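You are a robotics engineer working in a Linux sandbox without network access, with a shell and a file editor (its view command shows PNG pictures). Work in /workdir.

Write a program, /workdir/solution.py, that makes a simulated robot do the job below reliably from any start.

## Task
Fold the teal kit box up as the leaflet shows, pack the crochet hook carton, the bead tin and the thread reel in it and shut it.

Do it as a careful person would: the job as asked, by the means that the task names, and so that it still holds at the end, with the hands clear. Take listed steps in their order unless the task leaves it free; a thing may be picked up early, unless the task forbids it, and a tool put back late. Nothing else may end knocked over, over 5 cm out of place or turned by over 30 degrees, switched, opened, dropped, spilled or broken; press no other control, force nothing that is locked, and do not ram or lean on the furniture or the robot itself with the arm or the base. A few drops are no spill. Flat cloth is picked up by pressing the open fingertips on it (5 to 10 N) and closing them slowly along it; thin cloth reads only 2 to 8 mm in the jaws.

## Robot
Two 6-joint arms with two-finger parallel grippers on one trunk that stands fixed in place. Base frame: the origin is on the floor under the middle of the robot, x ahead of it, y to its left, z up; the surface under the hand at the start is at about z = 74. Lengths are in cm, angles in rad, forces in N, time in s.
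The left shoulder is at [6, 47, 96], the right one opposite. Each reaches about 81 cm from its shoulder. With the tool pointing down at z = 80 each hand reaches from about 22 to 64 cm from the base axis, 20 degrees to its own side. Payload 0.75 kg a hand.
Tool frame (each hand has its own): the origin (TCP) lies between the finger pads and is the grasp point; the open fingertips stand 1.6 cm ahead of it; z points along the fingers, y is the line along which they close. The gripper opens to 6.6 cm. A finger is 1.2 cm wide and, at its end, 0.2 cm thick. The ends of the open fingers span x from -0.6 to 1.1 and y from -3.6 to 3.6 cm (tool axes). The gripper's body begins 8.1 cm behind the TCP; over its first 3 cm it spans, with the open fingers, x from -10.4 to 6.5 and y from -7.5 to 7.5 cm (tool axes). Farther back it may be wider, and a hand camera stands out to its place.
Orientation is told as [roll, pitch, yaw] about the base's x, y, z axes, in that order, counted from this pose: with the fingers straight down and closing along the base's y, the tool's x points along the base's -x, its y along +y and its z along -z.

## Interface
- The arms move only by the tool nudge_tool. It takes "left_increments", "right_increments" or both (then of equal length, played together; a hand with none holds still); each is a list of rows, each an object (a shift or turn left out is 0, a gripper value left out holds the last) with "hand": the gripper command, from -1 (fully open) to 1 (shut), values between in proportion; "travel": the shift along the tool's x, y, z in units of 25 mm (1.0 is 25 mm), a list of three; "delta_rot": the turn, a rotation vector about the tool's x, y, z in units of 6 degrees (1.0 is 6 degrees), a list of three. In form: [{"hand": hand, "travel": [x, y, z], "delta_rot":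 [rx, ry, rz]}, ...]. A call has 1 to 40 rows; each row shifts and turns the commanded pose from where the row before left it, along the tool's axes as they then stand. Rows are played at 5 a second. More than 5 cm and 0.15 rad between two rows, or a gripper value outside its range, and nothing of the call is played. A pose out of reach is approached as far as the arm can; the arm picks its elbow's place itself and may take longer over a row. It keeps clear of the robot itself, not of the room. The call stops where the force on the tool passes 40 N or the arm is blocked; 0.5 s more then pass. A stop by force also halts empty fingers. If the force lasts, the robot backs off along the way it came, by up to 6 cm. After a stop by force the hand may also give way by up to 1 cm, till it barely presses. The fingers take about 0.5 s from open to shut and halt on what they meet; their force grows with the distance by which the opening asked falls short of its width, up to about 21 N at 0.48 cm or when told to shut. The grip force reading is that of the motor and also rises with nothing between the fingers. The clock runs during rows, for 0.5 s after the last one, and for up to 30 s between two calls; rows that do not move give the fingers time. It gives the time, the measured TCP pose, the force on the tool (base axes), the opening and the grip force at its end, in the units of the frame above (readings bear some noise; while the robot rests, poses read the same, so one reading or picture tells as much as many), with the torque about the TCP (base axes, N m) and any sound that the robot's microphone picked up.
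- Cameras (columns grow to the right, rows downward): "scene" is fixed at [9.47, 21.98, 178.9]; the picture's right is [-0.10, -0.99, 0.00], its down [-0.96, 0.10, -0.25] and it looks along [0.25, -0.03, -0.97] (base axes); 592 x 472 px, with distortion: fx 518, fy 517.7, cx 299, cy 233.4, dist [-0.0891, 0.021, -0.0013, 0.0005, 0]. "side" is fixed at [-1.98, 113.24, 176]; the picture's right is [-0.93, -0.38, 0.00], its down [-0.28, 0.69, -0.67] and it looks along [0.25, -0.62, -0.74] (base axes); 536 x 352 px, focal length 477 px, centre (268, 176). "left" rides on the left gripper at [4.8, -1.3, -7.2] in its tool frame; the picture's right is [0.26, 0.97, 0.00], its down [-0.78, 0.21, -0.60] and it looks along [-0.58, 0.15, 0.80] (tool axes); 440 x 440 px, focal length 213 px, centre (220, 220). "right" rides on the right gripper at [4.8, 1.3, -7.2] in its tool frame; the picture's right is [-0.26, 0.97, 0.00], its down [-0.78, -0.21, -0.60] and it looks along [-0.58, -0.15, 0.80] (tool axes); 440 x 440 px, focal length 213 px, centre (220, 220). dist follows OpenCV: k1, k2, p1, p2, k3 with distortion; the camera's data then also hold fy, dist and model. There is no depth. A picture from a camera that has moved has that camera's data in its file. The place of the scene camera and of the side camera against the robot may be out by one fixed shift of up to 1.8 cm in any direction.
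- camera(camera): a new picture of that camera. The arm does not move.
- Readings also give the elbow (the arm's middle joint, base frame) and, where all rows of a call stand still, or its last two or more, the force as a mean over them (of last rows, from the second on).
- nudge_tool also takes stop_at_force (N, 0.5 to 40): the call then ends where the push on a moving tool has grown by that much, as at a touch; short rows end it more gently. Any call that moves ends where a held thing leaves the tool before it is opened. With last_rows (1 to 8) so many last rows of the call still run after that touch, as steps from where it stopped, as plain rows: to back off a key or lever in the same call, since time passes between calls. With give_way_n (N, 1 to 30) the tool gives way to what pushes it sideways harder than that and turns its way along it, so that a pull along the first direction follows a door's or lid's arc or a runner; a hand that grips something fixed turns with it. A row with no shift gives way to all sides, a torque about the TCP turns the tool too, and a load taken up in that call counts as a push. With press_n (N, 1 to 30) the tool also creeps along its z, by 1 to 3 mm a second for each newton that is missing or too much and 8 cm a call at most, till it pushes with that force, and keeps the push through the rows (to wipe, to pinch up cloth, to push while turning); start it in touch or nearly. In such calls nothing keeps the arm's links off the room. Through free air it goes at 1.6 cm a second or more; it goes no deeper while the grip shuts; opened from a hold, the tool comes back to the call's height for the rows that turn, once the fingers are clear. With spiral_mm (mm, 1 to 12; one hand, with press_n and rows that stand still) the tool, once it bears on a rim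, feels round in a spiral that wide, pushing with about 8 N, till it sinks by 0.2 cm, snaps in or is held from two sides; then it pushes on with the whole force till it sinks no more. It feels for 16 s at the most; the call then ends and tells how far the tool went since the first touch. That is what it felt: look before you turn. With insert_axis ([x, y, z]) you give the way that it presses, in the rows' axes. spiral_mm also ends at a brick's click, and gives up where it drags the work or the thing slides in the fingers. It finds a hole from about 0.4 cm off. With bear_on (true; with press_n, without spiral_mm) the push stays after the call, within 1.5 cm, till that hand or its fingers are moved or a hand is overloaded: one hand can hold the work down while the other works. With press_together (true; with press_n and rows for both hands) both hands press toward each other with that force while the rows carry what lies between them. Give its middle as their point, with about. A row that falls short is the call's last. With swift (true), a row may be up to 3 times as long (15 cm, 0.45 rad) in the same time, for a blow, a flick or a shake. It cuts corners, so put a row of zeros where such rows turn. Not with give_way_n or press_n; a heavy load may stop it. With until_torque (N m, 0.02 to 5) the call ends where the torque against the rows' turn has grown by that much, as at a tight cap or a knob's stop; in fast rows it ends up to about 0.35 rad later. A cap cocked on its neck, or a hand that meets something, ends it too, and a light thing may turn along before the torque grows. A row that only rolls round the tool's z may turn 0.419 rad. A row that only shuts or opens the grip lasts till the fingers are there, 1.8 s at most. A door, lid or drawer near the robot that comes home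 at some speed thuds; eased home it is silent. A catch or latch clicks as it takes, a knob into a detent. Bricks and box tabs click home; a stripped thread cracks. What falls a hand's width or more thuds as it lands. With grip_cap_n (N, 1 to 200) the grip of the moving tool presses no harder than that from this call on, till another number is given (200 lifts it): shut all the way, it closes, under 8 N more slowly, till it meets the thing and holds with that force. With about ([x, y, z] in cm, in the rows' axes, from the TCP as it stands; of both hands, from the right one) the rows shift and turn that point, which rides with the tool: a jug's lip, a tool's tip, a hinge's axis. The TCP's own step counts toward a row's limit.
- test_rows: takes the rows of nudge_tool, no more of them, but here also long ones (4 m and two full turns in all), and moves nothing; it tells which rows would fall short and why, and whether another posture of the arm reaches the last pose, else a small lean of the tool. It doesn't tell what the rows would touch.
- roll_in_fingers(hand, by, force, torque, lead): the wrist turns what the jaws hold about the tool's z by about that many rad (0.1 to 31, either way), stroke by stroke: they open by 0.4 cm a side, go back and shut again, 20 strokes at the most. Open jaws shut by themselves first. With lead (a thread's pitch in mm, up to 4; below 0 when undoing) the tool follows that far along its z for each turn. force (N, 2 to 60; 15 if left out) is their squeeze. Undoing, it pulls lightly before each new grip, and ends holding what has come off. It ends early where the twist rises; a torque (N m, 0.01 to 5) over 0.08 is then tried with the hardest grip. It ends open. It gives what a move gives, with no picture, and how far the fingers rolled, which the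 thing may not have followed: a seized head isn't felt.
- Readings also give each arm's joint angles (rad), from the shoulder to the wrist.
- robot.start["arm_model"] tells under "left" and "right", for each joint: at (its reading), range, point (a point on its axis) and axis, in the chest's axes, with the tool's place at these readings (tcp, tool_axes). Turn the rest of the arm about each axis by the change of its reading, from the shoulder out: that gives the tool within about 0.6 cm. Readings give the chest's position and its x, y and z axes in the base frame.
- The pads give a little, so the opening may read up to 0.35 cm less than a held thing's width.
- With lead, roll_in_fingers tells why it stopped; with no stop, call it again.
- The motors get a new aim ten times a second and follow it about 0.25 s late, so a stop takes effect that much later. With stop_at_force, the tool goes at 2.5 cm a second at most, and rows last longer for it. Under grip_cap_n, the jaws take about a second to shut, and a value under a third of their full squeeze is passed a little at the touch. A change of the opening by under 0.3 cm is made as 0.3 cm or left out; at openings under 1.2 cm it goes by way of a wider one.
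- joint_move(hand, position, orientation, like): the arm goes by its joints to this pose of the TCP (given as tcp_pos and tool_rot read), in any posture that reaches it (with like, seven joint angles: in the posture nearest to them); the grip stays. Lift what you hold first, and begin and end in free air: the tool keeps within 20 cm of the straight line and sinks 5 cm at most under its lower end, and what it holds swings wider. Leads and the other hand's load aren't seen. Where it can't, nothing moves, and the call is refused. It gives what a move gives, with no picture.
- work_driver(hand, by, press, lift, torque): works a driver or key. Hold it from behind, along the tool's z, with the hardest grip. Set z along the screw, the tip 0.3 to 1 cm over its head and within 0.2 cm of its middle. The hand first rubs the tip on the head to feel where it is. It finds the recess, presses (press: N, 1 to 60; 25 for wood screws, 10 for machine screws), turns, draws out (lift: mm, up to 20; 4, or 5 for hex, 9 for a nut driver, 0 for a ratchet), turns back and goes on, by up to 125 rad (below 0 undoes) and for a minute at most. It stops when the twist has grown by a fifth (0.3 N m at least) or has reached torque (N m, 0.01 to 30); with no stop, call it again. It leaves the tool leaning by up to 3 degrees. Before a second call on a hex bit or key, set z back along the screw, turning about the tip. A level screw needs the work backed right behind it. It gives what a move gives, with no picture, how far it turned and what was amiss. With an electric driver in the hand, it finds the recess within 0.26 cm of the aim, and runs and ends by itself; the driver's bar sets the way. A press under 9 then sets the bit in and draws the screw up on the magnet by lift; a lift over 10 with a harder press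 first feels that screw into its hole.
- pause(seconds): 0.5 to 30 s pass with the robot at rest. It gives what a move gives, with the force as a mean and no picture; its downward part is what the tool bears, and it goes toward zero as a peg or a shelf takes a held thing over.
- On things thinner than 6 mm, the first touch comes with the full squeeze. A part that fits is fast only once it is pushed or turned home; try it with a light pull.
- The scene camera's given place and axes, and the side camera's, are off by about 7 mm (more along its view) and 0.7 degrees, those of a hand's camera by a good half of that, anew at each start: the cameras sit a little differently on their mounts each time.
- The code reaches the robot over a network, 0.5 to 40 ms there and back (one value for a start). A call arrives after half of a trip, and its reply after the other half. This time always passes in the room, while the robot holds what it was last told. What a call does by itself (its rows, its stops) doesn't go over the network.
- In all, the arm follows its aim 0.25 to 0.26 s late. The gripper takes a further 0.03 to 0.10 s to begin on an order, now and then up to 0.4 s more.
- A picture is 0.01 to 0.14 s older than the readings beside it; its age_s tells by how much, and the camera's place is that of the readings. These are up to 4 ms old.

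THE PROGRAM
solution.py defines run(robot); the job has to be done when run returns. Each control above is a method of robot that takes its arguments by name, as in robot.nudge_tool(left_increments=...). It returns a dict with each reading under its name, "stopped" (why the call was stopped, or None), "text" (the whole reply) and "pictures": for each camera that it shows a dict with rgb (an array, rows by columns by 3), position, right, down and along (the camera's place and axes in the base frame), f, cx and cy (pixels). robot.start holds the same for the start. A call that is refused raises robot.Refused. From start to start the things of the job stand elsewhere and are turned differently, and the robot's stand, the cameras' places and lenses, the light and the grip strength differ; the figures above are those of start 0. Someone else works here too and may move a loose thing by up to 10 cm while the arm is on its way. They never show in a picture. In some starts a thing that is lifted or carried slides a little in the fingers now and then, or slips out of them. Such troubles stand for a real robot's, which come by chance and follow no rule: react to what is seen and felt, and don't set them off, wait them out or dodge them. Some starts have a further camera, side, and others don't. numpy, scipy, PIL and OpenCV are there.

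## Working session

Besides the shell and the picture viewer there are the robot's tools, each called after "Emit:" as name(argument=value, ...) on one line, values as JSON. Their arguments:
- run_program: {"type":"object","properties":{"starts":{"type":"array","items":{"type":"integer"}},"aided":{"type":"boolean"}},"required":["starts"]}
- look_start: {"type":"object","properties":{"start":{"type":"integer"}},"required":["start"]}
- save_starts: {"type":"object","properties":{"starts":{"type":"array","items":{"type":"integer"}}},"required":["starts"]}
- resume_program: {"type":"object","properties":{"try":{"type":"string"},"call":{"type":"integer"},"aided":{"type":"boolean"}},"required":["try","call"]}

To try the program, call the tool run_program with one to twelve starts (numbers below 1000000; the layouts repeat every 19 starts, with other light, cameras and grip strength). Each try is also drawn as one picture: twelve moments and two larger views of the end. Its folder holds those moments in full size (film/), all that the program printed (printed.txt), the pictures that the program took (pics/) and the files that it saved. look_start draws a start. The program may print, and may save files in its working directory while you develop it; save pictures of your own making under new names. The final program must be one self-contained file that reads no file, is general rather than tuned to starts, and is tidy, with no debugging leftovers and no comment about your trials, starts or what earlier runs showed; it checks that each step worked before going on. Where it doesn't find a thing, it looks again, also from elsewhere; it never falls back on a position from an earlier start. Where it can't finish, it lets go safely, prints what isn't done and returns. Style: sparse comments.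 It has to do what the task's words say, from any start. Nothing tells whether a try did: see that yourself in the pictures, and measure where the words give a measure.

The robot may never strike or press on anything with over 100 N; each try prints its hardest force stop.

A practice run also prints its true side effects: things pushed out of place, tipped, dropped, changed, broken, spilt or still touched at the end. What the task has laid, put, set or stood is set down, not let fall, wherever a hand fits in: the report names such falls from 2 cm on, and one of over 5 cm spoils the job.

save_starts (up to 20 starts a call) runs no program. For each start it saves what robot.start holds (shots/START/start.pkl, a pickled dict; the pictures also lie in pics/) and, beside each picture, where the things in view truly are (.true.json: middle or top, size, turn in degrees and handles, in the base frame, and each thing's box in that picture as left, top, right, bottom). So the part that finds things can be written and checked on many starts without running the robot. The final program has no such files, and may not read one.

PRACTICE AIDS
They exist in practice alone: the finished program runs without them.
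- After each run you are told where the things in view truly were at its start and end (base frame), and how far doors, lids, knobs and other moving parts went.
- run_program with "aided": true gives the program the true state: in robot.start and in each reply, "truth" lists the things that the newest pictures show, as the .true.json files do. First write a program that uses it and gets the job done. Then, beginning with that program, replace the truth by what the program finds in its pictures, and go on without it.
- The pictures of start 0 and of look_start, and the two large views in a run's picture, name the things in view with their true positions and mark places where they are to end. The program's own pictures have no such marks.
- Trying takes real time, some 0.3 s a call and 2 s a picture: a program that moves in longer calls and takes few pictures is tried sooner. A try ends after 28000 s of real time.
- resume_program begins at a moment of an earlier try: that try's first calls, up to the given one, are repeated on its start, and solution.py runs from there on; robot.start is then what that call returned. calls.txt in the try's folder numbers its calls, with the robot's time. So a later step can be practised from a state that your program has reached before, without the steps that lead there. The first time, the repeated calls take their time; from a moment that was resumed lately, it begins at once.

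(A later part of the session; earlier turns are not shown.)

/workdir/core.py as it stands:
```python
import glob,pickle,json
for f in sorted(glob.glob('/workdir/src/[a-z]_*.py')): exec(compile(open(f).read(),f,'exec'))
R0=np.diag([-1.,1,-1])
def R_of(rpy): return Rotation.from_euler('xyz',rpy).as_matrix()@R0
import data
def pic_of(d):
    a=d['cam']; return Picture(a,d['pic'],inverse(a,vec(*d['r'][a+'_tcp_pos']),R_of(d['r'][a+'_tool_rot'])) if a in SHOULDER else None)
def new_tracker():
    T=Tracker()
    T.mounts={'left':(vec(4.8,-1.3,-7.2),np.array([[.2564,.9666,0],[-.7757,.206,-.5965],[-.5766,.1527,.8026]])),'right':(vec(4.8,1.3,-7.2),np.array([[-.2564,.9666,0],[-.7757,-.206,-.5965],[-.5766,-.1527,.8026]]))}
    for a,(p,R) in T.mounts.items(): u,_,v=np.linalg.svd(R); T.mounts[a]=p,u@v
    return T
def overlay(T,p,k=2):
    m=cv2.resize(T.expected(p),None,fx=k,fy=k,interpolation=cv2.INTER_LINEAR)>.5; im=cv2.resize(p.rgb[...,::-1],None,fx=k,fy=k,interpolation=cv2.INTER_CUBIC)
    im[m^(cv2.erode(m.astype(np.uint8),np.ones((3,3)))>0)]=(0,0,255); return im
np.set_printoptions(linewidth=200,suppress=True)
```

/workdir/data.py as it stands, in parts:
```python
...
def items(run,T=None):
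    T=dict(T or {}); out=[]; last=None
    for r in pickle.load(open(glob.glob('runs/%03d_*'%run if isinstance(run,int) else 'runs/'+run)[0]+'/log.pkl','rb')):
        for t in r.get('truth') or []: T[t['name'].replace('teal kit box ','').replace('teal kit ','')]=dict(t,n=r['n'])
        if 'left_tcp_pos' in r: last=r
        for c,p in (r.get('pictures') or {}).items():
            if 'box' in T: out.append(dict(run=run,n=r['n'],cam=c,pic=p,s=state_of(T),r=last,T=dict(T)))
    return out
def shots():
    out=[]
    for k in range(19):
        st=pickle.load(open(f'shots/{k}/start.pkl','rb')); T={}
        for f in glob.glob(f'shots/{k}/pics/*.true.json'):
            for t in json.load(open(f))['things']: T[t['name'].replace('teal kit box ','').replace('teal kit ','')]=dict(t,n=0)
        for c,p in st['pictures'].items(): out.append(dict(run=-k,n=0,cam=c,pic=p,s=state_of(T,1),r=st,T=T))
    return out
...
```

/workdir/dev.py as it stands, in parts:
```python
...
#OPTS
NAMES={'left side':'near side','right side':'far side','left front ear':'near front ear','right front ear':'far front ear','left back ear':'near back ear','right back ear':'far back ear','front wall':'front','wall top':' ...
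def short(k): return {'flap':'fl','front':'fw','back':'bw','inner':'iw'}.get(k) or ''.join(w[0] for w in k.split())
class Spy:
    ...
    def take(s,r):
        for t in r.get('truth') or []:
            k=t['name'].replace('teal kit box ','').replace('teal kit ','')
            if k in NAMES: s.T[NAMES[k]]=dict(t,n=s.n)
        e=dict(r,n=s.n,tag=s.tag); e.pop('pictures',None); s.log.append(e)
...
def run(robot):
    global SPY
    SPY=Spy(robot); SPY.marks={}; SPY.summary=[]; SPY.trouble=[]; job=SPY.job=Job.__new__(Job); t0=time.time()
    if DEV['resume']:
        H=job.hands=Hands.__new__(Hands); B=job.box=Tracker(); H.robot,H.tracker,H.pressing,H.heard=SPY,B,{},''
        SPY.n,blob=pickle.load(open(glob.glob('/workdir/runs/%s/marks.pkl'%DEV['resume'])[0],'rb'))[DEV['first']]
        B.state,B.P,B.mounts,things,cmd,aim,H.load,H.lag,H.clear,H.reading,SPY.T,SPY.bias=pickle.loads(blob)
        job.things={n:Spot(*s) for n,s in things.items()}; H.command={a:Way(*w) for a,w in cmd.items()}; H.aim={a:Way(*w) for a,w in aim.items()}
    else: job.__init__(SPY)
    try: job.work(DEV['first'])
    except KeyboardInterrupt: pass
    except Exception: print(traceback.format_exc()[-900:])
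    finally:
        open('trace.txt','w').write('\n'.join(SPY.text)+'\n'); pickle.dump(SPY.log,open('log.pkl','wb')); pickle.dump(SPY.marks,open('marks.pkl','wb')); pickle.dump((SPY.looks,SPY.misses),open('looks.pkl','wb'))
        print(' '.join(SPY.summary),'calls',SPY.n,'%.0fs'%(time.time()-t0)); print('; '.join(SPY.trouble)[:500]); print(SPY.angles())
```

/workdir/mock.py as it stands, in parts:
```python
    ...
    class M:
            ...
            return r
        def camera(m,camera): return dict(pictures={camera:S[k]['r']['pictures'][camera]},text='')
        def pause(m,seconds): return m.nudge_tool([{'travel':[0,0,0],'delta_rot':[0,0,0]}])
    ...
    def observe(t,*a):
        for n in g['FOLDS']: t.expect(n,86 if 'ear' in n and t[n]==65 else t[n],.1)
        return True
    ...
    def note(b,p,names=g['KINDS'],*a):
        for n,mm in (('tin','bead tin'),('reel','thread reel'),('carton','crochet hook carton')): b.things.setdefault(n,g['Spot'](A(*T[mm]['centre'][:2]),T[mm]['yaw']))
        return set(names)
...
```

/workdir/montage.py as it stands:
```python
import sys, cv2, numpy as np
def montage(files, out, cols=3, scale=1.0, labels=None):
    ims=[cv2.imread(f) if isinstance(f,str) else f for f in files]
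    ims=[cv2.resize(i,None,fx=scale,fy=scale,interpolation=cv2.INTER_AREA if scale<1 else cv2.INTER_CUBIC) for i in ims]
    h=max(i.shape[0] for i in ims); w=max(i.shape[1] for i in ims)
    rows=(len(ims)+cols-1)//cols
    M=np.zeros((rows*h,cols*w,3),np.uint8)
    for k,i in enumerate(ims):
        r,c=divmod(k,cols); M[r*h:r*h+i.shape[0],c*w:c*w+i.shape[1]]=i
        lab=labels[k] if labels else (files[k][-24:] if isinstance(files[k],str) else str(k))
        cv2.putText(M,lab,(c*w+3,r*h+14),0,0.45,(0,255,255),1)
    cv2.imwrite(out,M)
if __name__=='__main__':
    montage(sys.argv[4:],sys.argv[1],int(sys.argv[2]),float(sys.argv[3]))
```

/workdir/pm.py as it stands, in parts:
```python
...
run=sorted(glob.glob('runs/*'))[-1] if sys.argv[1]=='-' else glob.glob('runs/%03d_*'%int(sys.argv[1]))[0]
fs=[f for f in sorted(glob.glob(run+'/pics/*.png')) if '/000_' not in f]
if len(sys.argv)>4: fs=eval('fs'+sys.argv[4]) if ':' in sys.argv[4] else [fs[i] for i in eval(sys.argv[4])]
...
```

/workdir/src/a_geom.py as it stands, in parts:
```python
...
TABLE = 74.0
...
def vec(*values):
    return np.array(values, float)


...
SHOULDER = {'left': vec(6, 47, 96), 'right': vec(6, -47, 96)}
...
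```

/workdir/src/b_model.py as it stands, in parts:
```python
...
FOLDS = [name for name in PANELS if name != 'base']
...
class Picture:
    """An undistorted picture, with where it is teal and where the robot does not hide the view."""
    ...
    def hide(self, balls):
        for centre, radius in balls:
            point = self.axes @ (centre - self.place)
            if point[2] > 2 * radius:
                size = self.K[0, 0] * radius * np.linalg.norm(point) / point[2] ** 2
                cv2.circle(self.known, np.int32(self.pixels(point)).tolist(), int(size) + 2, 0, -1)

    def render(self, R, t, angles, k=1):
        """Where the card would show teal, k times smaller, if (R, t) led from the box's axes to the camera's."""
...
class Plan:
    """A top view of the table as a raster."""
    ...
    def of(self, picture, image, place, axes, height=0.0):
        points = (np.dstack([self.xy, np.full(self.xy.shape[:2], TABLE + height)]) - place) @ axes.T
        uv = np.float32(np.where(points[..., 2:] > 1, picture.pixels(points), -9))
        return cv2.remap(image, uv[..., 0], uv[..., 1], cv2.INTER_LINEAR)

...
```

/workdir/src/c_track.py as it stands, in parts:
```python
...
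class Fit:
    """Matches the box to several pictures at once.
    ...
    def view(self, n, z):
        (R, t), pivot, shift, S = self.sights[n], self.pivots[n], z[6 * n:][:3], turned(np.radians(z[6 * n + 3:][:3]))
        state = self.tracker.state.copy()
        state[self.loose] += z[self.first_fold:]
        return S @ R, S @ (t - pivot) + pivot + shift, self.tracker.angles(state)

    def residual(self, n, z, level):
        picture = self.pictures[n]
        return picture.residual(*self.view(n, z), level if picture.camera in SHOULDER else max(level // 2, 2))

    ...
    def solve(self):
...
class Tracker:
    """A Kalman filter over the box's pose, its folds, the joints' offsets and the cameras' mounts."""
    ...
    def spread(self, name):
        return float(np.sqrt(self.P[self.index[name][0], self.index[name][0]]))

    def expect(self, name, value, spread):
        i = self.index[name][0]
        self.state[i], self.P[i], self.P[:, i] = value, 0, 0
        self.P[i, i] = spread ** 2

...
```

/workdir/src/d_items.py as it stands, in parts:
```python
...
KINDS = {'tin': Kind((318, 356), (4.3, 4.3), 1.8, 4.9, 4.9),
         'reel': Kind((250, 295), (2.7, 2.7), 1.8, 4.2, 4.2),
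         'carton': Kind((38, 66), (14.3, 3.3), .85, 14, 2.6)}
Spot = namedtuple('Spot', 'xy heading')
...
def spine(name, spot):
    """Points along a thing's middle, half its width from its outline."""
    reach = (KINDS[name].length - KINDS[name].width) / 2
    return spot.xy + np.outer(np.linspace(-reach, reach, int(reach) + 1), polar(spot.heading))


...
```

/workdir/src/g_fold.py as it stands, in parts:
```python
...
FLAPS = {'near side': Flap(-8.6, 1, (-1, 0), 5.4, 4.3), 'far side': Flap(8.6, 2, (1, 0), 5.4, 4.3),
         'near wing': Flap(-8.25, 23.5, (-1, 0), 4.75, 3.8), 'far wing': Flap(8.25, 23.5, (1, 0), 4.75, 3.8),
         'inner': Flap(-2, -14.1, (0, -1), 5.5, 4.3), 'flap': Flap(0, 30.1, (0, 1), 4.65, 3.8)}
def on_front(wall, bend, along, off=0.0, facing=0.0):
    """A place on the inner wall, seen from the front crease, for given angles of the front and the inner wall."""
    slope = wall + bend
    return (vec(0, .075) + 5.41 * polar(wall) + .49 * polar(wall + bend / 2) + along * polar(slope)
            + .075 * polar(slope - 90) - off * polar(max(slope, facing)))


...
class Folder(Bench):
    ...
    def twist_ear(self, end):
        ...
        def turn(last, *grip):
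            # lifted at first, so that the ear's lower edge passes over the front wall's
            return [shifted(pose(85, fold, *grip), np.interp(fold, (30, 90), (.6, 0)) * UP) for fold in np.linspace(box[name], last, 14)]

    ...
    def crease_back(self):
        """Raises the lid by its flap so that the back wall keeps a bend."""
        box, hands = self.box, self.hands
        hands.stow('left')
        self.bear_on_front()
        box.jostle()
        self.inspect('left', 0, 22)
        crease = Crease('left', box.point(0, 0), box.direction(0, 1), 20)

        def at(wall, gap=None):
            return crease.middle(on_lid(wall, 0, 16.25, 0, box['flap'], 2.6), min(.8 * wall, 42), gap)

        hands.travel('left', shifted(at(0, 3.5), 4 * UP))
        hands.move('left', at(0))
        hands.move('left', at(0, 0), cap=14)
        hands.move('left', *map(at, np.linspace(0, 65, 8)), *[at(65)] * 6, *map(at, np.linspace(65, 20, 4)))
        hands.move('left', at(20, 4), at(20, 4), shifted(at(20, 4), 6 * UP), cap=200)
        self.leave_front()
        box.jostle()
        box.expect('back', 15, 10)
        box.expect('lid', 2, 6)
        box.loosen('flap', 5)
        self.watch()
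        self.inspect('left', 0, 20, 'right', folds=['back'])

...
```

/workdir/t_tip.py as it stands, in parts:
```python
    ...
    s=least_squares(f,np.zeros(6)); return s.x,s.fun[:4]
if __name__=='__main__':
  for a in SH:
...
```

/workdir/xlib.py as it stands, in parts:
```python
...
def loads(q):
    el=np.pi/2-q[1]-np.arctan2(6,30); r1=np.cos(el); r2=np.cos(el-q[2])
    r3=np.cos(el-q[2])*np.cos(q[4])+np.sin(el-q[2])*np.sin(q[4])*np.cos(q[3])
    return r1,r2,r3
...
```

```bash
cd /workdir && cat > sm.py <<'E'
"""python3 sm.py RUN : per start, the flap angles (estimate[truth]) after each stroke"""
import sys,re,glob
for f in sorted(glob.glob('runs/%s*/trace.txt'%sys.argv[1])):
    out=[];cur=None;op=None
    for l in open(f):
        m=re.match(r' *\d+ (lever_up|overbend) (.*?)( [\d.]+)?$',l.rstrip())
        if m:
            nm=m[2]; key={'inner':'iw','flap':'fl'}.get(nm) or ''.join(w[0] for w in nm.split())
            if key!=cur: out.append('\n   '+key+':'); cur=key
            op=m[1][0]; out.append(op)
        elif 'stopped in' in l and op: out.append('!' if 'left the' not in l else '?')
        elif ('SEE' in l or 'BLIND' in l) and op:
            k=re.findall(r' %s (-?\d+)~(\d+)\[(-?\d+)\]'%cur,l)
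            if k: out.append(('B' if 'BLIND' in l else '')+'%s[%s] '%(k[-1][0],k[-1][2]))
        elif re.match(r' *\d+ (==|slide)',l): op=None
    print(f.split('/')[1],''.join(out))
E
python3 sm.py 051; for s in 1 2 8; do echo start $s; grep -E "SEE|BLIND|==|slide_box \[|drag" runs/051_start$s/trace.txt | grep -v "  \. " | cut -c1-150 | sed -n '1,3p;15,19p'; done
```

```text
051_start1 
   fs:l-1[0] l-0[0] l17[16] l29[25] l74[64] l93[83] o?98[91] 
   ns:l17[18] l!32[30] l?!76[77] o85[85] o?88[88] 
   iw:l0[-0] l3[2] l12[13] l24[25] 
051_start12 
   ns:l-1[1] l18[20] l!!32[32] l?78[77] o?86[88] o?92[93] 
   fs:l5[6] l16[15] l15[13] l??26[26] l71[69] o83[82] o89[88] 
   iw:l-0[-0] l2[3] l8[13] l10[18] l18[26] l67[67] 
051_start16 
   ns:l18[18] l34[33] l?75[74] o83[84] o!89[90] 
   fs:l3[6] l??17[20] l26[25] l?79[77] o86[84] o90[89] 
   iw:l1[1] l8[10] l15[16] l27[27] 
   nw:l12[17] 11[17] l37[36] l75[79] 79[79] o88[90] 
   fw:l-4[6] l2[15] 8[15] l31[28] l78[77] o81[80] o!88[87] 
   fl:l12[22] l!77[79] 
051_start2 
   ns:l19[18] l34[34] l?78[78] o?87[88] 
   fs:l6[6] l17[18] l28[28] l42[40] l76[74] o?88[88] 
   iw:l-1[-1] l1[1] l2[2] l4[5] l12[11] l23[23] 
051_start4 
   ns:l17[15] l30[28] l73[71] o!!84[84] o?90[91] 
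   fs:l-1[1] l3[5] l12[13] l7[8] l?23[24] l75[72] o?89[83] 
   iw:l1[2] l8[12] l16[20] l30[30] 
051_start8 
   ns:l15[15] l28[29] l75[74] o?85[87] o?93[93] 
   fs:l5[5] l13[12] l19[19] l27[27] l??73[68] o81[71] o84[83] o89[88] 
   iw:l-0[-1] l-0[-0] l1[1] l2[2] l4[3] l12[13] l21[26] 
start 1
  0 == 0 find the blank
  3   SEE s q0.00 0.00 0 (36.0 17.4 11) d(0.00 0.00 -0.3)  
 20   SEE l q0.00 0.00 1 (35.9 16.9 11) d(0.00 0.00 -0.4)  
 37   SEE r q0.00 0.00 3 (35.7 16.8 11) d(0.00 0.00 -0.3)  
 37   SEE r q0.00 0.00 0 (35.7 16.8 11) d(0.00 0.00 -0.3)  
 37 == 1 make room
 65 == 2 fold one side
 69   SEE slr q0.01 0.00 1 (35.7 16.8 11) d(0.05 -0.02 -0.2)  
start 2
  0 == 0 find the blank
  3   SEE s q0.00 0.00 0 (46.2 5.9 -6) d(0.00 0.00 -0.8)  
 18   SEE l q0.01 0.00 4 (45.5 7.1 -6) d(0.00 0.00 -0.8)  
 34   SEE r q0.00 0.00 0 (45.1 6.9 -5) d(0.00 0.00 0.1)  
 34   SEE r q0.00 0.00 0 (45.1 6.9 -5) d(0.00 0.00 0.1)  
 34 == 1 make room
 53 == 2 fold one side
 54 drag_blank [40.5, 19.0]
start 8
  0 == 0 find the blank
  3   SEE s q0.00 0.00 0 (42.8 21.9 4) d(0.00 0.00 0.5)  
 21   SEE l q0.00 0.00 2 (44.1 20.8 5) d(0.00 0.00 0.5)  
 37   SEE r q0.01 0.00 0 (44.6 20.5 5) d(0.00 0.00 0.8)  
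 37   SEE r q0.00 0.00 1 (44.5 20.5 5) d(0.00 0.00 0.9)  
 37 == 1 make room
 67 == 2 fold one side
 71   SEE slr q0.01 0.00 0 (44.6 20.5 5) d(0.03 -0.02 0.7)  
```

```bash
cd /workdir && awk '$1>=100 && $1<=168' runs/051_start1/trace.txt | grep -v "\. travel" | cut -c1-190 | head -70
```

```text
101   SEE slr q0.01 0.00 2 (36.1 15.7 14) d(0.09 0.01 -0.4) fs 17~2[16] 
101 lever_up far side
103   . lever_up  L9 (10.98 2.02 0.21) g6.47/0 F[10, -5, 20] fs=16 box [36.0, 15.8, 74.1] 14.0 t0
104   . lever_up  L2 (10.36 2.16 0.20) g5.76/6 F[14, -6, 8] fs=16 box [35.7, 15.8, 74.1] 14.0 t0
105   . lever_up  L9 (9.51 2.29 2.00) g4.90/5 F[9, -3, 17] fs=61 box [35.4, 15.6, 74.1] 16.0 t0
106   . lever_up  L4 (9.47 2.31 2.02) g4.86/6 F[11, 0, 24] fs=61 box [35.3, 15.6, 74.1] 16.0 t0
107   . lever_up  L14 (11.21 1.87 7.47) g6.60/0 F[-1, 0, -6] fs=25 box [35.2, 15.4, 74.1] 16.0 t0
110   SEE slr q0.03 0.00 3 (35.4 15.4 15) d(0.29 0.01 -0.6) fs 29~2[25] 
110 lever_up far side
112   . lever_up  L10 (10.53 2.08 0.21) g6.48/0 F[10, -5, 17] fs=25 box [35.2, 15.4, 74.1] 16.0 t0
113   . lever_up  L4 (9.83 2.32 0.20) g5.57/6 F[14, -7, 7] fs=27 box [34.8, 15.5, 74.1] 16.0 t0
114   . lever_up  L9 (9.01 2.50 1.76) g4.21/0 F[6, -1, 19] fs=83 box [34.7, 15.5, 74.1] 16.0 t0
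115   . lever_up  L4 (8.28 2.52 1.14) g2.38/0 F[8, -2, 19] fs=107 box [34.7, 15.5, 74.1] 16.0 t0
116   . lever_up  L4 (7.78 2.54 0.53) g0.60/0 F[7, 0, 22] fs=125 box [34.7, 15.5, 74.1] 16.0 t0
117   . lever_up  L14 (10.67 2.00 7.47) g6.60/0 F[-2, 1, -7] fs=64 box [34.3, 15.0, 74.1] 16.0 t0
120   SEE slr q0.03 0.03 5 (34.9 14.9 15) d(0.76 -0.01 -0.7) fs 74~0[64] NET p fs
120 lever_up far side
122   . lever_up  L12 (8.20 2.07 0.18) g6.50/0 F[7, -5, 21] fs=64 box [34.3, 15.0, 74.1] 16.0 t0
123   . lever_up  L4 (7.45 2.11 0.21) g5.02/0 F[12, -9, 5] fs=72 box [34.3, 15.0, 74.1] 16.0 t0
124   . lever_up  L4 (6.91 2.11 0.21) g3.96/0 F[10, -8, 6] fs=84 box [34.3, 15.0, 74.1] 16.0 t0
125   . lever_up  L9 (5.87 2.22 1.25) g2.72/0 F[2, -1, 22] fs=134 box [34.2, 15.0, 74.1] 16.0 t0
126   . lever_up  L4 (5.73 2.30 0.94) g1.48/10 F[7, 0, 19] fs=151 ffe=-24 fbe=-24 box [34.2, 15.0, 74.1] 16.0 t0
127   . lever_up  L4 (5.68 2.31 0.83) g0.97/13 F[6, 3, 25] fs=158 ffe=-43 fbe=-43 box [34.1, 15.0, 74.1] 16.0 t0
128   . lever_up  L14 (8.38 1.94 7.57) g6.60/0 F[-2, 0, -6] fs=83 ffe=-18 fbe=-18 box [33.6, 14.5, 74.1] 16.0 t0
131   SEE slr q0.05 0.07 8 (34.3 14.4 14) d(0.87 -0.08 -1.9) fs 93~1[83] NET p fs ffe fbe
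131 overbend far side 1.6
133   . overbend  L11 (7.51 2.09 0.22) g6.50/0 F[7, -4, 20] fs=83 ffe=-18 fbe=-18 box [33.6, 14.5, 74.1] 16.0 t0
134   . overbend  L23 (5.23 2.21 1.01) g1.44/2 F[-2, 2, 3] fs=154 ffe=-35 fbe=-35 box [33.3, 14.4, 74.1] 16.0 t0 >> stopped in row 16 (left hand): the held thing left the tool; the commanded
135   . overbend  L11 (4.90 2.32 0.77) g1.44/0 F[8, -2, 25] fw=1 nfe=1 fs=159 ffe=-63 fbe=-63 box [33.1, 14.4, 74.1] 16.0 t0
136   . overbend  L15 (7.50 1.90 7.11) g6.60/0 F[0, 1, -6] fs=91 ffe=-30 fbe=-30 box [32.5, 13.9, 74.1] 16.0 t0
139   SEE slr q0.08 0.04 23 (33.3 13.7 14) d(0.91 -0.12 -1.9) fs 98~0[91] ffe -30~2[-30] fbe 10~3[-30] NET p fbe
139 -- calls 74 nfe=1 fs=91 ffe=-30 fbe=-30 box [32.5, 13.9, 74.1] 16.0 t0
139 == 3 fold the other side
139 slide_box [39.5, 19.0] 1.5
142   . slide_box  L2 (8.01 4.07 3.44) g4.00/0 F[2, -2, 5] fs=91 ffe=-30 fbe=-30 box [32.5, 13.9, 74.1] 16.0 t0
143   . slide_box  L1 (8.04 4.11 3.32) g0.10/24 F[2, -2, 8] fs=90 ffe=-29 fbe=-30 box [31.9, 13.7, 74.1] 16.0 t0
144   . slide_box  L10 (17.69 4.43 3.53) g0.10/24 F[-12, 6, 2] fs=89 ffe=-29 fbe=-30 box [39.7, 18.8, 74.2] 1.0 t1
145   . slide_box  L6 (17.85 4.36 9.60) g6.59/0 F[-1, 0, -6] fs=89 ffe=-29 fbe=-30 box [39.7, 18.8, 74.1] 1.0 t0
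148   SEE slr q0.01 0.03 4 (39.7 18.6 1) d(0.17 -0.18 0.4) fs 98~0[89] 
152   SEE slr q0.01 0.03 3 (39.8 18.6 1) d(0.22 -0.14 0.3)  
152 lever_up near side
154   . lever_up  L7 (-11.48 1.30 0.20) g6.46/0 F[0, 6, 22] fs=89 fbe=-30 box [39.7, 18.8, 74.1] 1.0 t0
155   . lever_up  L1 (-11.38 1.28 0.13) g6.59/0 F[-8, 12, 26] fs=89 fbe=-30 box [39.7, 18.8, 74.1] 1.0 t0
156   . lever_up  L1 (-11.37 1.27 0.11) g6.59/0 F[-9, 12, 24] fs=89 fbe=-30 box [39.7, 18.8, 74.1] 1.0 t0
157   . lever_up  L1 (-11.32 1.25 0.13) g6.50/0 F[-11, 13, 25] fs=89 fbe=-30 box [39.7, 18.8, 74.1] 1.0 t0
158   . lever_up  L1 (-11.31 1.24 0.13) g6.50/0 F[-8, 11, 24] fs=89 fbe=-30 box [39.7, 18.7, 74.1] 1.0 t0
159   . lever_up  L1 (-11.32 1.22 0.17) g6.52/0 F[-9, 13, 24] fs=89 fbe=-30 box [39.7, 18.7, 74.1] 1.0 t0
160   . lever_up  L1 (-11.31 1.23 0.14) g6.50/0 F[2, -2, 24] fs=89 fbe=-30 box [39.7, 18.7, 74.1] 1.0 t0
161   . lever_up  L2 (-11.06 1.21 0.14) g5.98/6 F[-10, 10, 23] fs=89 fbe=-30 box [39.7, 18.7, 74.1] 1.0 t0
162   . lever_up  L12 (-9.64 0.91 2.19) g5.65/6 F[-16, 5, 25] ns=48 fs=89 ffe=-29 fbe=-30 box [40.2, 18.2, 74.1] -1.0 t0
163   . lever_up  L14 (-11.13 0.67 7.22) g6.47/0 F[0, 2, -7] ns=18 fs=89 ffe=-29 fbe=-30 box [40.1, 18.2, 74.1] 0.0 t0
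166   SEE slr q0.01 0.02 2 (40.2 18.2 0) d(0.19 0.01 0.0) ns 17~2[18] NET fs
166 lever_up near side
168   . lever_up  L9 (-11.16 1.04 0.22) g6.46/0 F[1, -1, 20] ns=18 fs=89 fbe=-30 box [40.1, 18.2, 74.1] 0.0 t0
```

```bash
cd /workdir && cat > rl.py <<'E'
"""python3 rl.py RUN COLS [t] n.. : replays the looks that ended at calls n -> v/m.png (t: overlay the truth instead)"""
from core import *
NAMES={'left side':'near side','right side':'far side','left front ear':'near front ear','right front ear':'far front ear','left back ear':'near back ear','right back ear':'far back ear','front wall':'front','wall top':'top','inner wall':'inner','back wall':'back','lid':'lid','lid flap':'flap','left lid wing':'near wing','right lid wing':'far wing','crochet hook carton':'carton','bead tin':'tin','thread reel':'reel','box':'box'}
class Run:
    def __init__(s,run):
        s.dir=sorted(glob.glob('/workdir/runs/%s*'%run))[-1]; s.L=pickle.load(open(s.dir+'/log.pkl','rb')); s.marks=pickle.load(open(s.dir+'/marks.pkl','rb'))
        s.looks,s.misses=pickle.load(open(s.dir+'/looks.pkl','rb'))
        m=pickle.loads(s.marks[max(s.marks)][1]); s.mounts,s.clear,s.bias=m[2],m[8],m[11]; s.shots={r['n']:r for r in s.L if 'camera' in r}
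        s.files=dict(zip(s.shots,[f for f in sorted(glob.glob(s.dir+'/pics/*.png')) if '/000_' not in f][-len(s.shots):]))
    def picture(s,n):
        r=s.shots[n]; p=Picture(r['camera'],dict(r['data'],rgb=cv2.imread(s.files[n])[...,::-1].copy()),r['joints']); p.hide(r['balls'])
        if r['open'] and n>s.marks[1][0]: p.known*=s.clear[r['camera']]
        return p
    def tracker(s,look):
        T=Tracker(); T.mounts=s.mounts; T.state,T.P=[a.copy() for a in look['before']]; return T
    def truth(s,n):
        T={}
        for r in s.L:
            if r['n']<=n:
                for t in r.get('truth') or []:
                    k=t['name'].replace('teal kit box ','').replace('teal kit ','')
                    if k in NAMES: T[NAMES[k]]=dict(t,n=r['n'])
        return T
if __name__=='__main__':
    import sys
    from montage import montage
    R=Run(sys.argv[1]); ims=[]; lab=[]
    for n in [int(a) for a in sys.argv[3:] if a!='t']:
        look=[l for l in R.looks if l['n']==n][0]; T=R.tracker(look); P=[R.picture(k) for k in look['pictures']]; loose=[k for k in FOLDS if T.spread(k)>1.8]
        ok=T.observe(*P); t=R.truth(n); print(n,ok,(T.state[:3]-R.bias-[*t['box']['centre'][:2],t['box']['yaw']]).round(2),*['%s %.0f[%.0f]'%(k,T[k],t[k]['now']) for k in loose if k in t])
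        if 't' in sys.argv:
            for k in FOLDS:
                if k in t: T.expect(k,t[k]['now'],0)
            T.state[:3]=R.bias+[*t['box']['centre'][:2],t['box']['yaw']]
        for p in P:
            im=overlay(T,p,1); im=(im*(.5+.5*p.known[...,None])).astype(np.uint8); ims.append(im[::-1,::-1].copy() if p.camera in SHOULDER else im); lab.append('%d %s'%(n,p.camera))
    montage(ims,'v/m.png',int(sys.argv[2]),1.0 if len(ims)>3 else 1.2,lab)
E
python3 rl.py 051_start1 3 120 131 | cut -c1-200; ls -d runs/051_start1*
```

```text
runs/051_start1
runs/051_start12
runs/051_start16Traceback (most recent call last):
  File "/workdir/rl.py", line 29, in <module>
    look=[l for l in R.looks if l['n']==n][0]; T=R.tracker(look); P=[R.picture(k) for k in look['pictures']]; loose=[k for k in FOLDS if T.spread(k)>1.8]
         ~~~~~~~~~~~~~~~~~~~~~~~~~~~~~~~~~^^^
IndexError: list index out of range
```

```bash
cd /workdir && sed -i "s#sorted(glob.glob('/workdir/runs/%s\*'%run))\[-1\]#'/workdir/runs/'+run#" rl.py && python3 rl.py 051_start1 3 120 131 | cut -c1-200
```

```text
120 True [ 0.76 -0.01 -0.72] far side 74[64]
131 True [ 0.87 -0.08 -1.9 ] far side 93[83]
```

View /workdir/v/m.png

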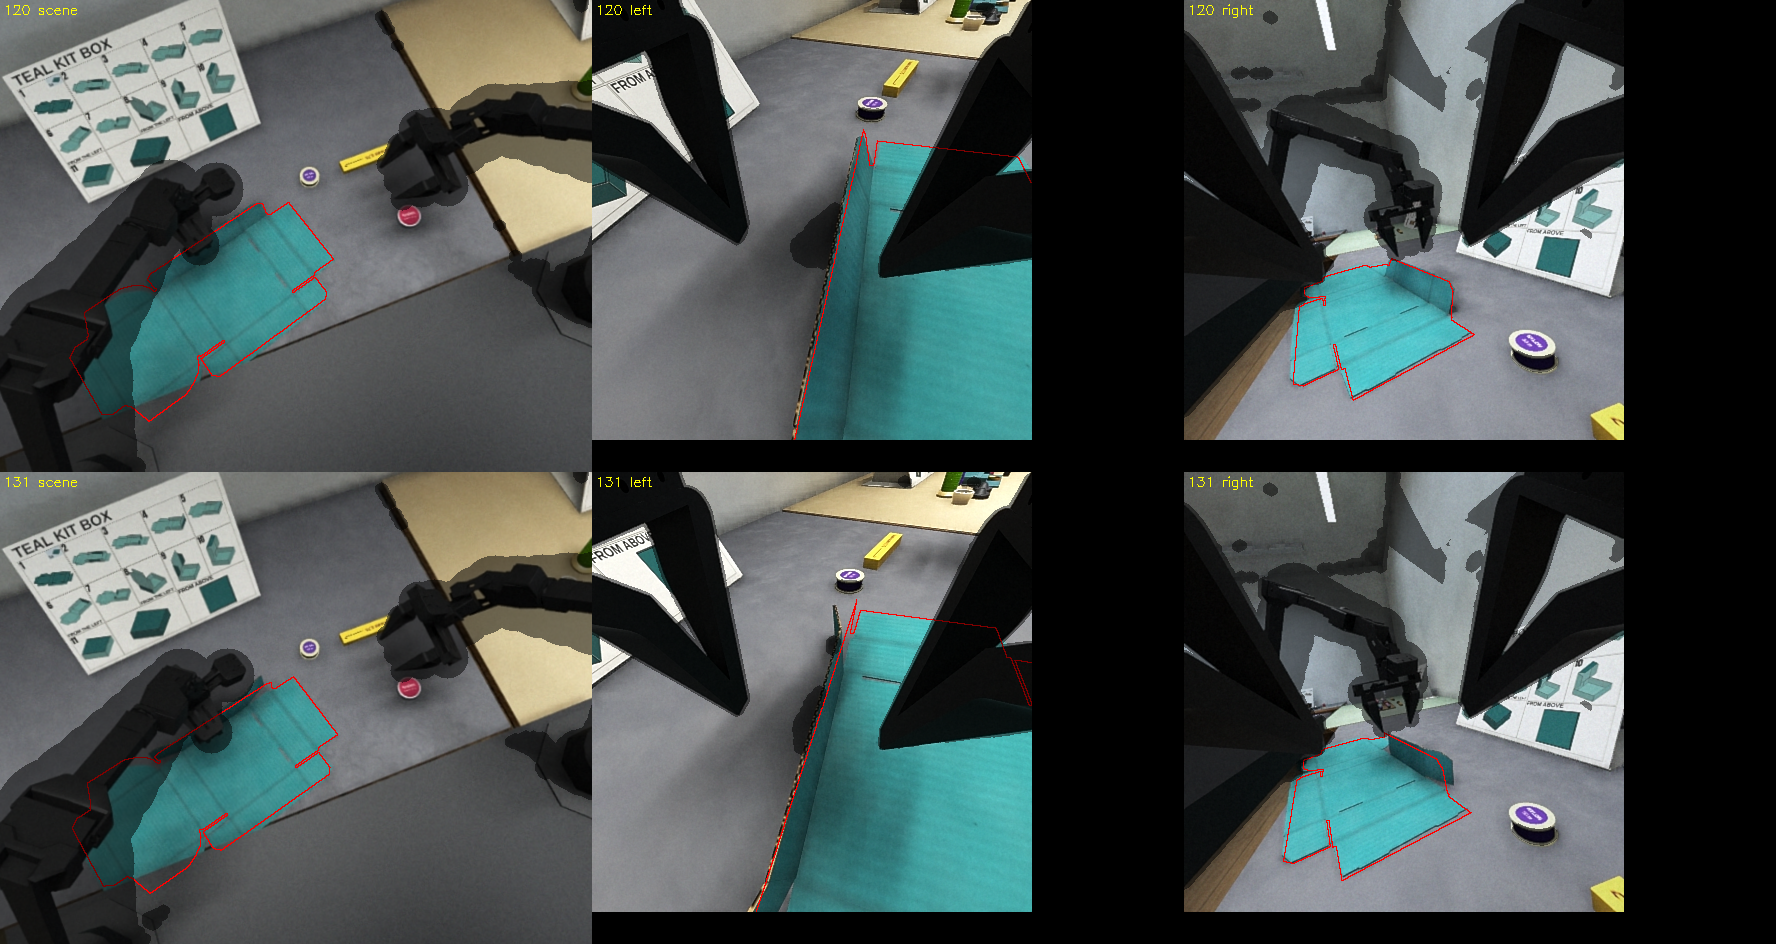

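```bash
cd /workdir && grep -E "SEE.*fs (89|81|73)~" runs/051_start4/trace.txt runs/051_start8/trace.txt | cut -c1-190; python3 rl.py 051_start4 3 $(grep -E "SEE.*fs 89~.*\[83" runs/051_start4/trace.txt | head -1 | awk '{print $1}') | cut -c1-200; cp v/m.png v/m1.png; python3 rl.py 051_start8 3 191 | cut -c1-200; python3 -c "
import cv2,numpy as np
a,b=cv2.imread('v/m1.png'),cv2.imread('v/m.png'); cv2.imwrite('v/m.png',cv2.resize(np.vstack([a,b]),None,fx=.8,fy=.8,interpolation=cv2.INTER_AREA))"
```

```text
runs/051_start4/trace.txt:207   SEE slr q0.03 0.03 10 (34.2 18.1 4) d(0.22 0.02 0.2) fs 89~0[83] ffe -7~2[-5] fbe -9~9[-5] 
runs/051_start8/trace.txt:184   SEE slr q0.01 0.00 6 (35.4 18.1 5) d(0.23 -0.08 -0.1) fs 73~1[68] 
runs/051_start8/trace.txt:191   SEE slr q0.01 0.02 21 (33.3 17.8 4) d(0.36 -0.17 0.2) fs 81~0[71] ffe -1~1[0] fbe -12~6[0] NET fs
runs/051_start8/trace.txt:205   SEE slr q0.01 0.00 3 (31.1 17.6 4) d(-0.03 -0.16 0.2) fs 89~0[88] ffe -9~2[-9] fbe -12~5[-9] 
207 True [0.22 0.02 0.23] far side 89[83] far front ear -7[-5] far back ear -9[-5]
191 True [ 0.47 -0.11  0.57] far side 82[71] far front ear -3[0] far back ear -11[0]
```

View /workdir/v/m.png

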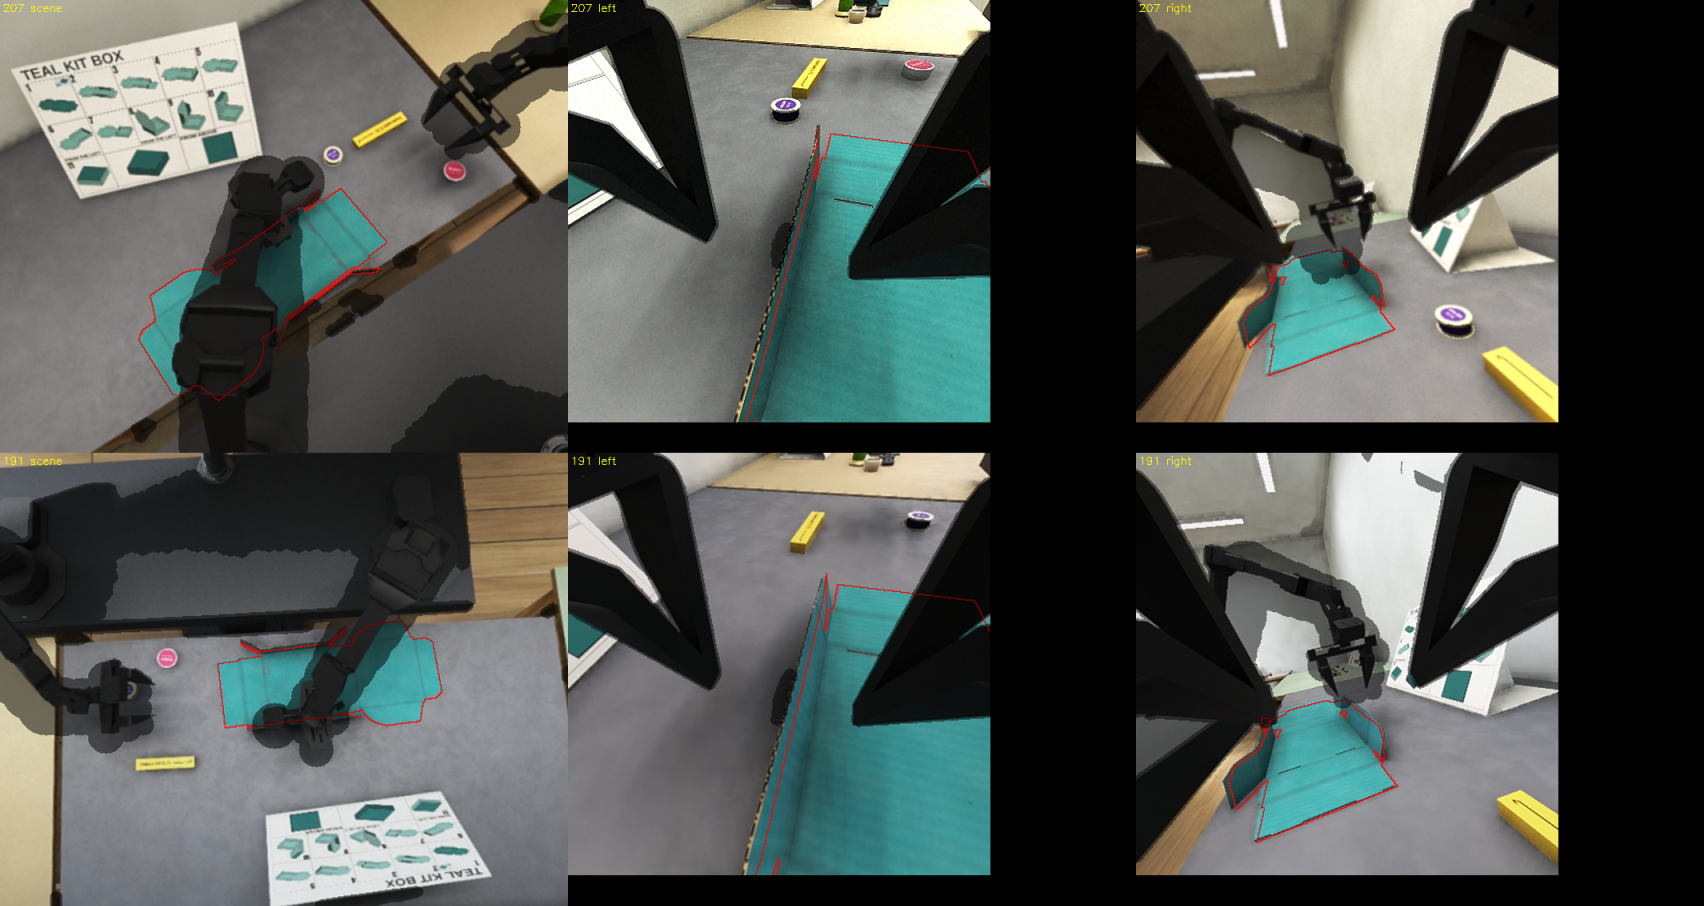

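```bash
cd /workdir && cat > t_g.py <<'E'
from rl import *
import sys
R=Run(sys.argv[1]); n=int(sys.argv[2])
look=[l for l in R.looks if l['n']==n][0]; T=R.tracker(look); P=[R.picture(k) for k in look['pictures']]
t=R.truth(n); print({k:(round(T[k]),round(T.spread(k),1),t[k]['now']) for k in FOLDS if k in t and abs(t[k]['now'])+abs(T[k])>1})
F=Fit(T,P); od=F.descend
def rep(tag): print(tag,(T.state[F.loose]+F.z[F.first_fold:]).round(1),'prior %.0f'%(F.z@F.precision@F.z),[int(np.square(F.residual(i,F.z,4)).sum()) for i in range(len(P))],F.z[6:12].round(2))
def d(level,rounds): rep(' pre%d'%level); r=od(level,rounds); rep('post%d'%level); return r
F.descend=d; F.solve()
i=F.first_fold+[FOLDS[k-3] for k in F.loose].index(sys.argv[3])
for a in range(-16,5,2):
    z=F.z.copy(); z[i]+=a; print(a,[int(np.square(F.residual(j,z,4)).sum()) for j in range(len(P))],end='; ')
ims=[]
for j,p in enumerate(P):
    m=p.render(*F.view(j,F.z)); ims.append(np.uint8(np.dstack([p.known*100,p.teal*255,m*255])))
from montage import montage
montage(ims,'v/m.png',3,1.0,['']*3)
E
python3 t_g.py 051_start8 191 'far side' | cut -c1-420
```

```text
{'near side': (89, 0.7, 88.6), 'near front ear': (-34, 1.4, -34.4), 'near back ear': (-35, 1.7, -34.8), 'far side': (79, 12.0, 71.2), 'far front ear': (-10, 12.0, 0.1), 'far back ear': (-10, 12.0, 0.0)}
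 pre8 [96.2 11.4  2.9] prior 6 [253, 122, 321] [0. 0. 0. 0. 0. 0.]
post8 [88.1 -9.6 -8.9] prior 22 [139, 116, 82] [-0.95 -0.14 -0.23 -0.13  0.16  0.97]
 pre4 [ 88.1 -10.   -5.7] prior 22 [139, 116, 81] [-0.95 -0.14 -0.23 -0.13  0.16  0.97]
post4 [83.7 -9.3 -3.6] prior 22 [117, 118, 72] [-1.27 -0.17 -0.3  -0.21  0.45  0.45]
 pre2 [83.7 -9.3 -3.6] prior 22 [117, 118, 72] [-1.27 -0.17 -0.3  -0.21  0.45  0.45]
post2 [ 81.7  -3.3 -11.2] prior 21 [110, 105, 70] [-1.52 -0.2  -0.36 -0.18  0.19  0.77]
-16 [113, 866, 73]; -14 [112, 751, 70]; -12 [111, 640, 69]; -10 [111, 532, 67]; -8 [110, 421, 67]; -6 [110, 317, 67]; -4 [109, 213, 67]; -2 [110, 136, 69]; 0 [110, 105, 70]; 2 [111, 152, 73]; 4 [110, 261, 77]; 
```

```bash
cd /workdir && cat > t_h.py <<'E'
from rl import *
R=Run('051_start1'); ims=[]
for n in (1,2,3,118,137):
    if n in R.shots and R.shots[n]['camera']=='scene':
        p=R.picture(n); print(n,p.place); plan=Plan((5,-10),(50,60),8); im=plan.of(p,p.rgb[...,::-1].copy(),p.place,p.axes)
        for x in (20,25): cv2.line(im,(0,(x-5)*8),(30,(x-5)*8),(0,0,255))
        ims.append(im[::-1,::-1].copy())
from montage import montage
montage(ims,'v/m.png',3,1.0,['']*5)
E
python3 t_h.py
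```

```text
3 [  5.49  12.76 177.25]
118 [  5.49  12.76 177.25]
137 [  5.49  12.76 177.25]
```

View /workdir/v/m.png

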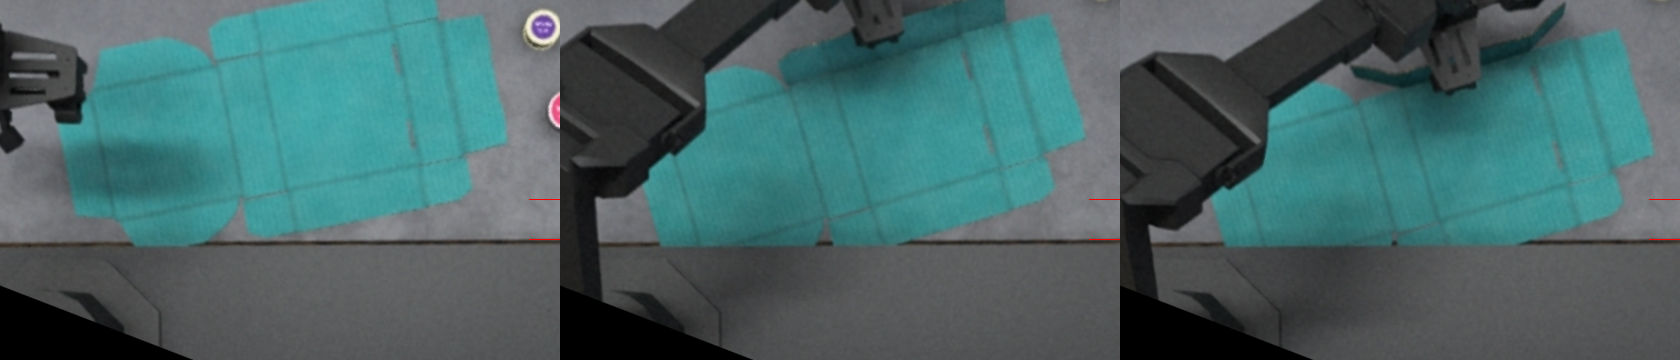

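```bash
cd /workdir && cat > reg.py <<'E'
"""python3 reg.py RUNGLOB [every] : replays the recorded looks and lists errors against the truth"""
from rl import *
import sys,time,os,multiprocessing as mp
cv2.setNumThreads(1)
def one(run):
    R=Run(run); out=[]; every=int(sys.argv[2]) if len(sys.argv)>2 else 1
    for look in [l for l in R.looks if l['before'][1][-1,-1]==0][::every]:
        T=R.tracker(look); n=look['n']; t=R.truth(n); P=[R.picture(k) for k in look['pictures']]; loose=[k for k in FOLDS if T.spread(k)>1.8]
        for p in P: p.hide([(vec(*xy,TABLE+1),KINDS[k].width/2+.5) for k in KINDS if k in t for xy in spine(k,Spot(vec(*t[k]['centre'][:2])+R.bias[:2],t[k]['yaw']))])
        t0=time.time(); ok=T.observe(*P); dt=time.time()-t0
        d=T.state[:3]-R.bias-[*t['box']['centre'][:2],t['box']['yaw']]
        out.append((run,n,ok,d,{k:(T[k],T.spread(k),t[k]['now']) for k in loose if k in t and t[k]['n']>n-4 and T.spread(k)<4.5},dt))
    return out
if __name__=='__main__':
    runs=[os.path.basename(f) for f in sorted(glob.glob('runs/'+sys.argv[1]+'*'))]
    res=sum(mp.Pool(2).map(one,runs,1),[]); pickle.dump(res,open('/tmp/reg.pkl','wb'))
    D=np.array([r[3] for r in res if r[2]]); print(len(res),'looks, blind',[(r[0][9:],r[1]) for r in res if not r[2]],'time %.2f'%np.mean([r[5] for r in res]),'pose rms',np.sqrt((D**2).mean(0)).round(2),'max',np.abs(D).max(0).round(2))
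    for k in FOLDS:
        e=np.array([r[4][k][0]-r[4][k][2] for r in res if r[2] and k in r[4]])
        if len(e): print('  %s n%d mean %.1f rms %.1f max %.0f'%(k,len(e),e.mean(),np.sqrt((e**2).mean()),np.abs(e).max()),end=';')
    print()
    bad=[r for r in res if r[2] and (np.hypot(*r[3][:2])>.5 or any(abs(v[0]-v[2])>(9 if 'ear' in k[5:] else 4.5) for k,v in r[4].items()))]
    for r in bad[:22]: print(r[0][9:],r[1],r[3].round(1),*['%s %.0f~%.0f[%.0f]'%(k,*v) for k,v in r[4].items() if abs(v[0]-v[2])>4])
    print(len(bad),'bad')
E
export OMP_NUM_THREADS=1 OPENBLAS_NUM_THREADS=1; time python3 reg.py 051 | cut -c1-700
```

```text
283 looks, blind [('16', 591), ('16', 591), ('16', 594), ('16', 594)] time 0.48 pose rms [0.15 0.09 0.53] max [0.9  0.25 1.97]
  front n1 mean -0.6 rms 0.6 max 1;  inner n31 mean -1.3 rms 2.6 max 8;  back n2 mean -1.2 rms 1.2 max 1;  lid n4 mean -0.1 rms 1.7 max 3;  flap n5 mean -1.8 rms 6.1 max 13;  near side n59 mean 0.0 rms 1.0 max 2;  near wing n5 mean -2.1 rms 3.3 max 5;  near front ear n23 mean 1.4 rms 2.5 max 10;  near back ear n60 mean 2.9 rms 4.9 max 9;  far side n119 mean 0.8 rms 2.0 max 10;  far wing n7 mean -3.0 rms 5.8 max 11;  far front ear n94 mean 1.0 rms 1.6 max 4;  far back ear n53 mean -0.7 rms 5.9 max 41;
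1 120 [ 0.7  0.  -0.6] far side 73~1[64]
1 131 [ 0.9 -0.1 -1.9] far side 93~1[83]
1 139 [ 0.9 -0.2 -2. ] far side 98~0[91] far back ear 11~3[-30]
1 291 [ 0.  -0.  -0.3] near front ear 97~1[86]
12 228 [-0.   0.  -0.3] near back ear -22~2[-31]
12 231 [-0.   0.  -0.2] near back ear -22~2[-31]
12 264 [ 0.1  0.  -0. ] inner 8~2[13]
12 274 [ 0.   0.1 -0.1] inner 10~3[18]
12 283 [ 0.   0.1 -0.1] inner 18~2[26]
16 368 [-0.2  0.1 -0.7] near wing 12~3[17]
16 413 [-0.3  0.  -1.4] far wing -2~3[6]
16 424 [-0.3  0.  -1.2] far wing 4~4[15]
16 428 [-0.2  0.1 -1. ] far wing 8~4[15]
16 480 [-0.3 -0.  -1.1] flap 10~3[22]
8 184 [ 0.2 -0.1 -0.1] far side 73~1[68]
8 191 [ 0.4 -0.2  0.2] far side 81~0[71]
8 300 [-0.1  0.   0.4] inner 21~2[26]
17 bad
real	1m24.943s
user	2m32.380s
sys	0m0.700s
```

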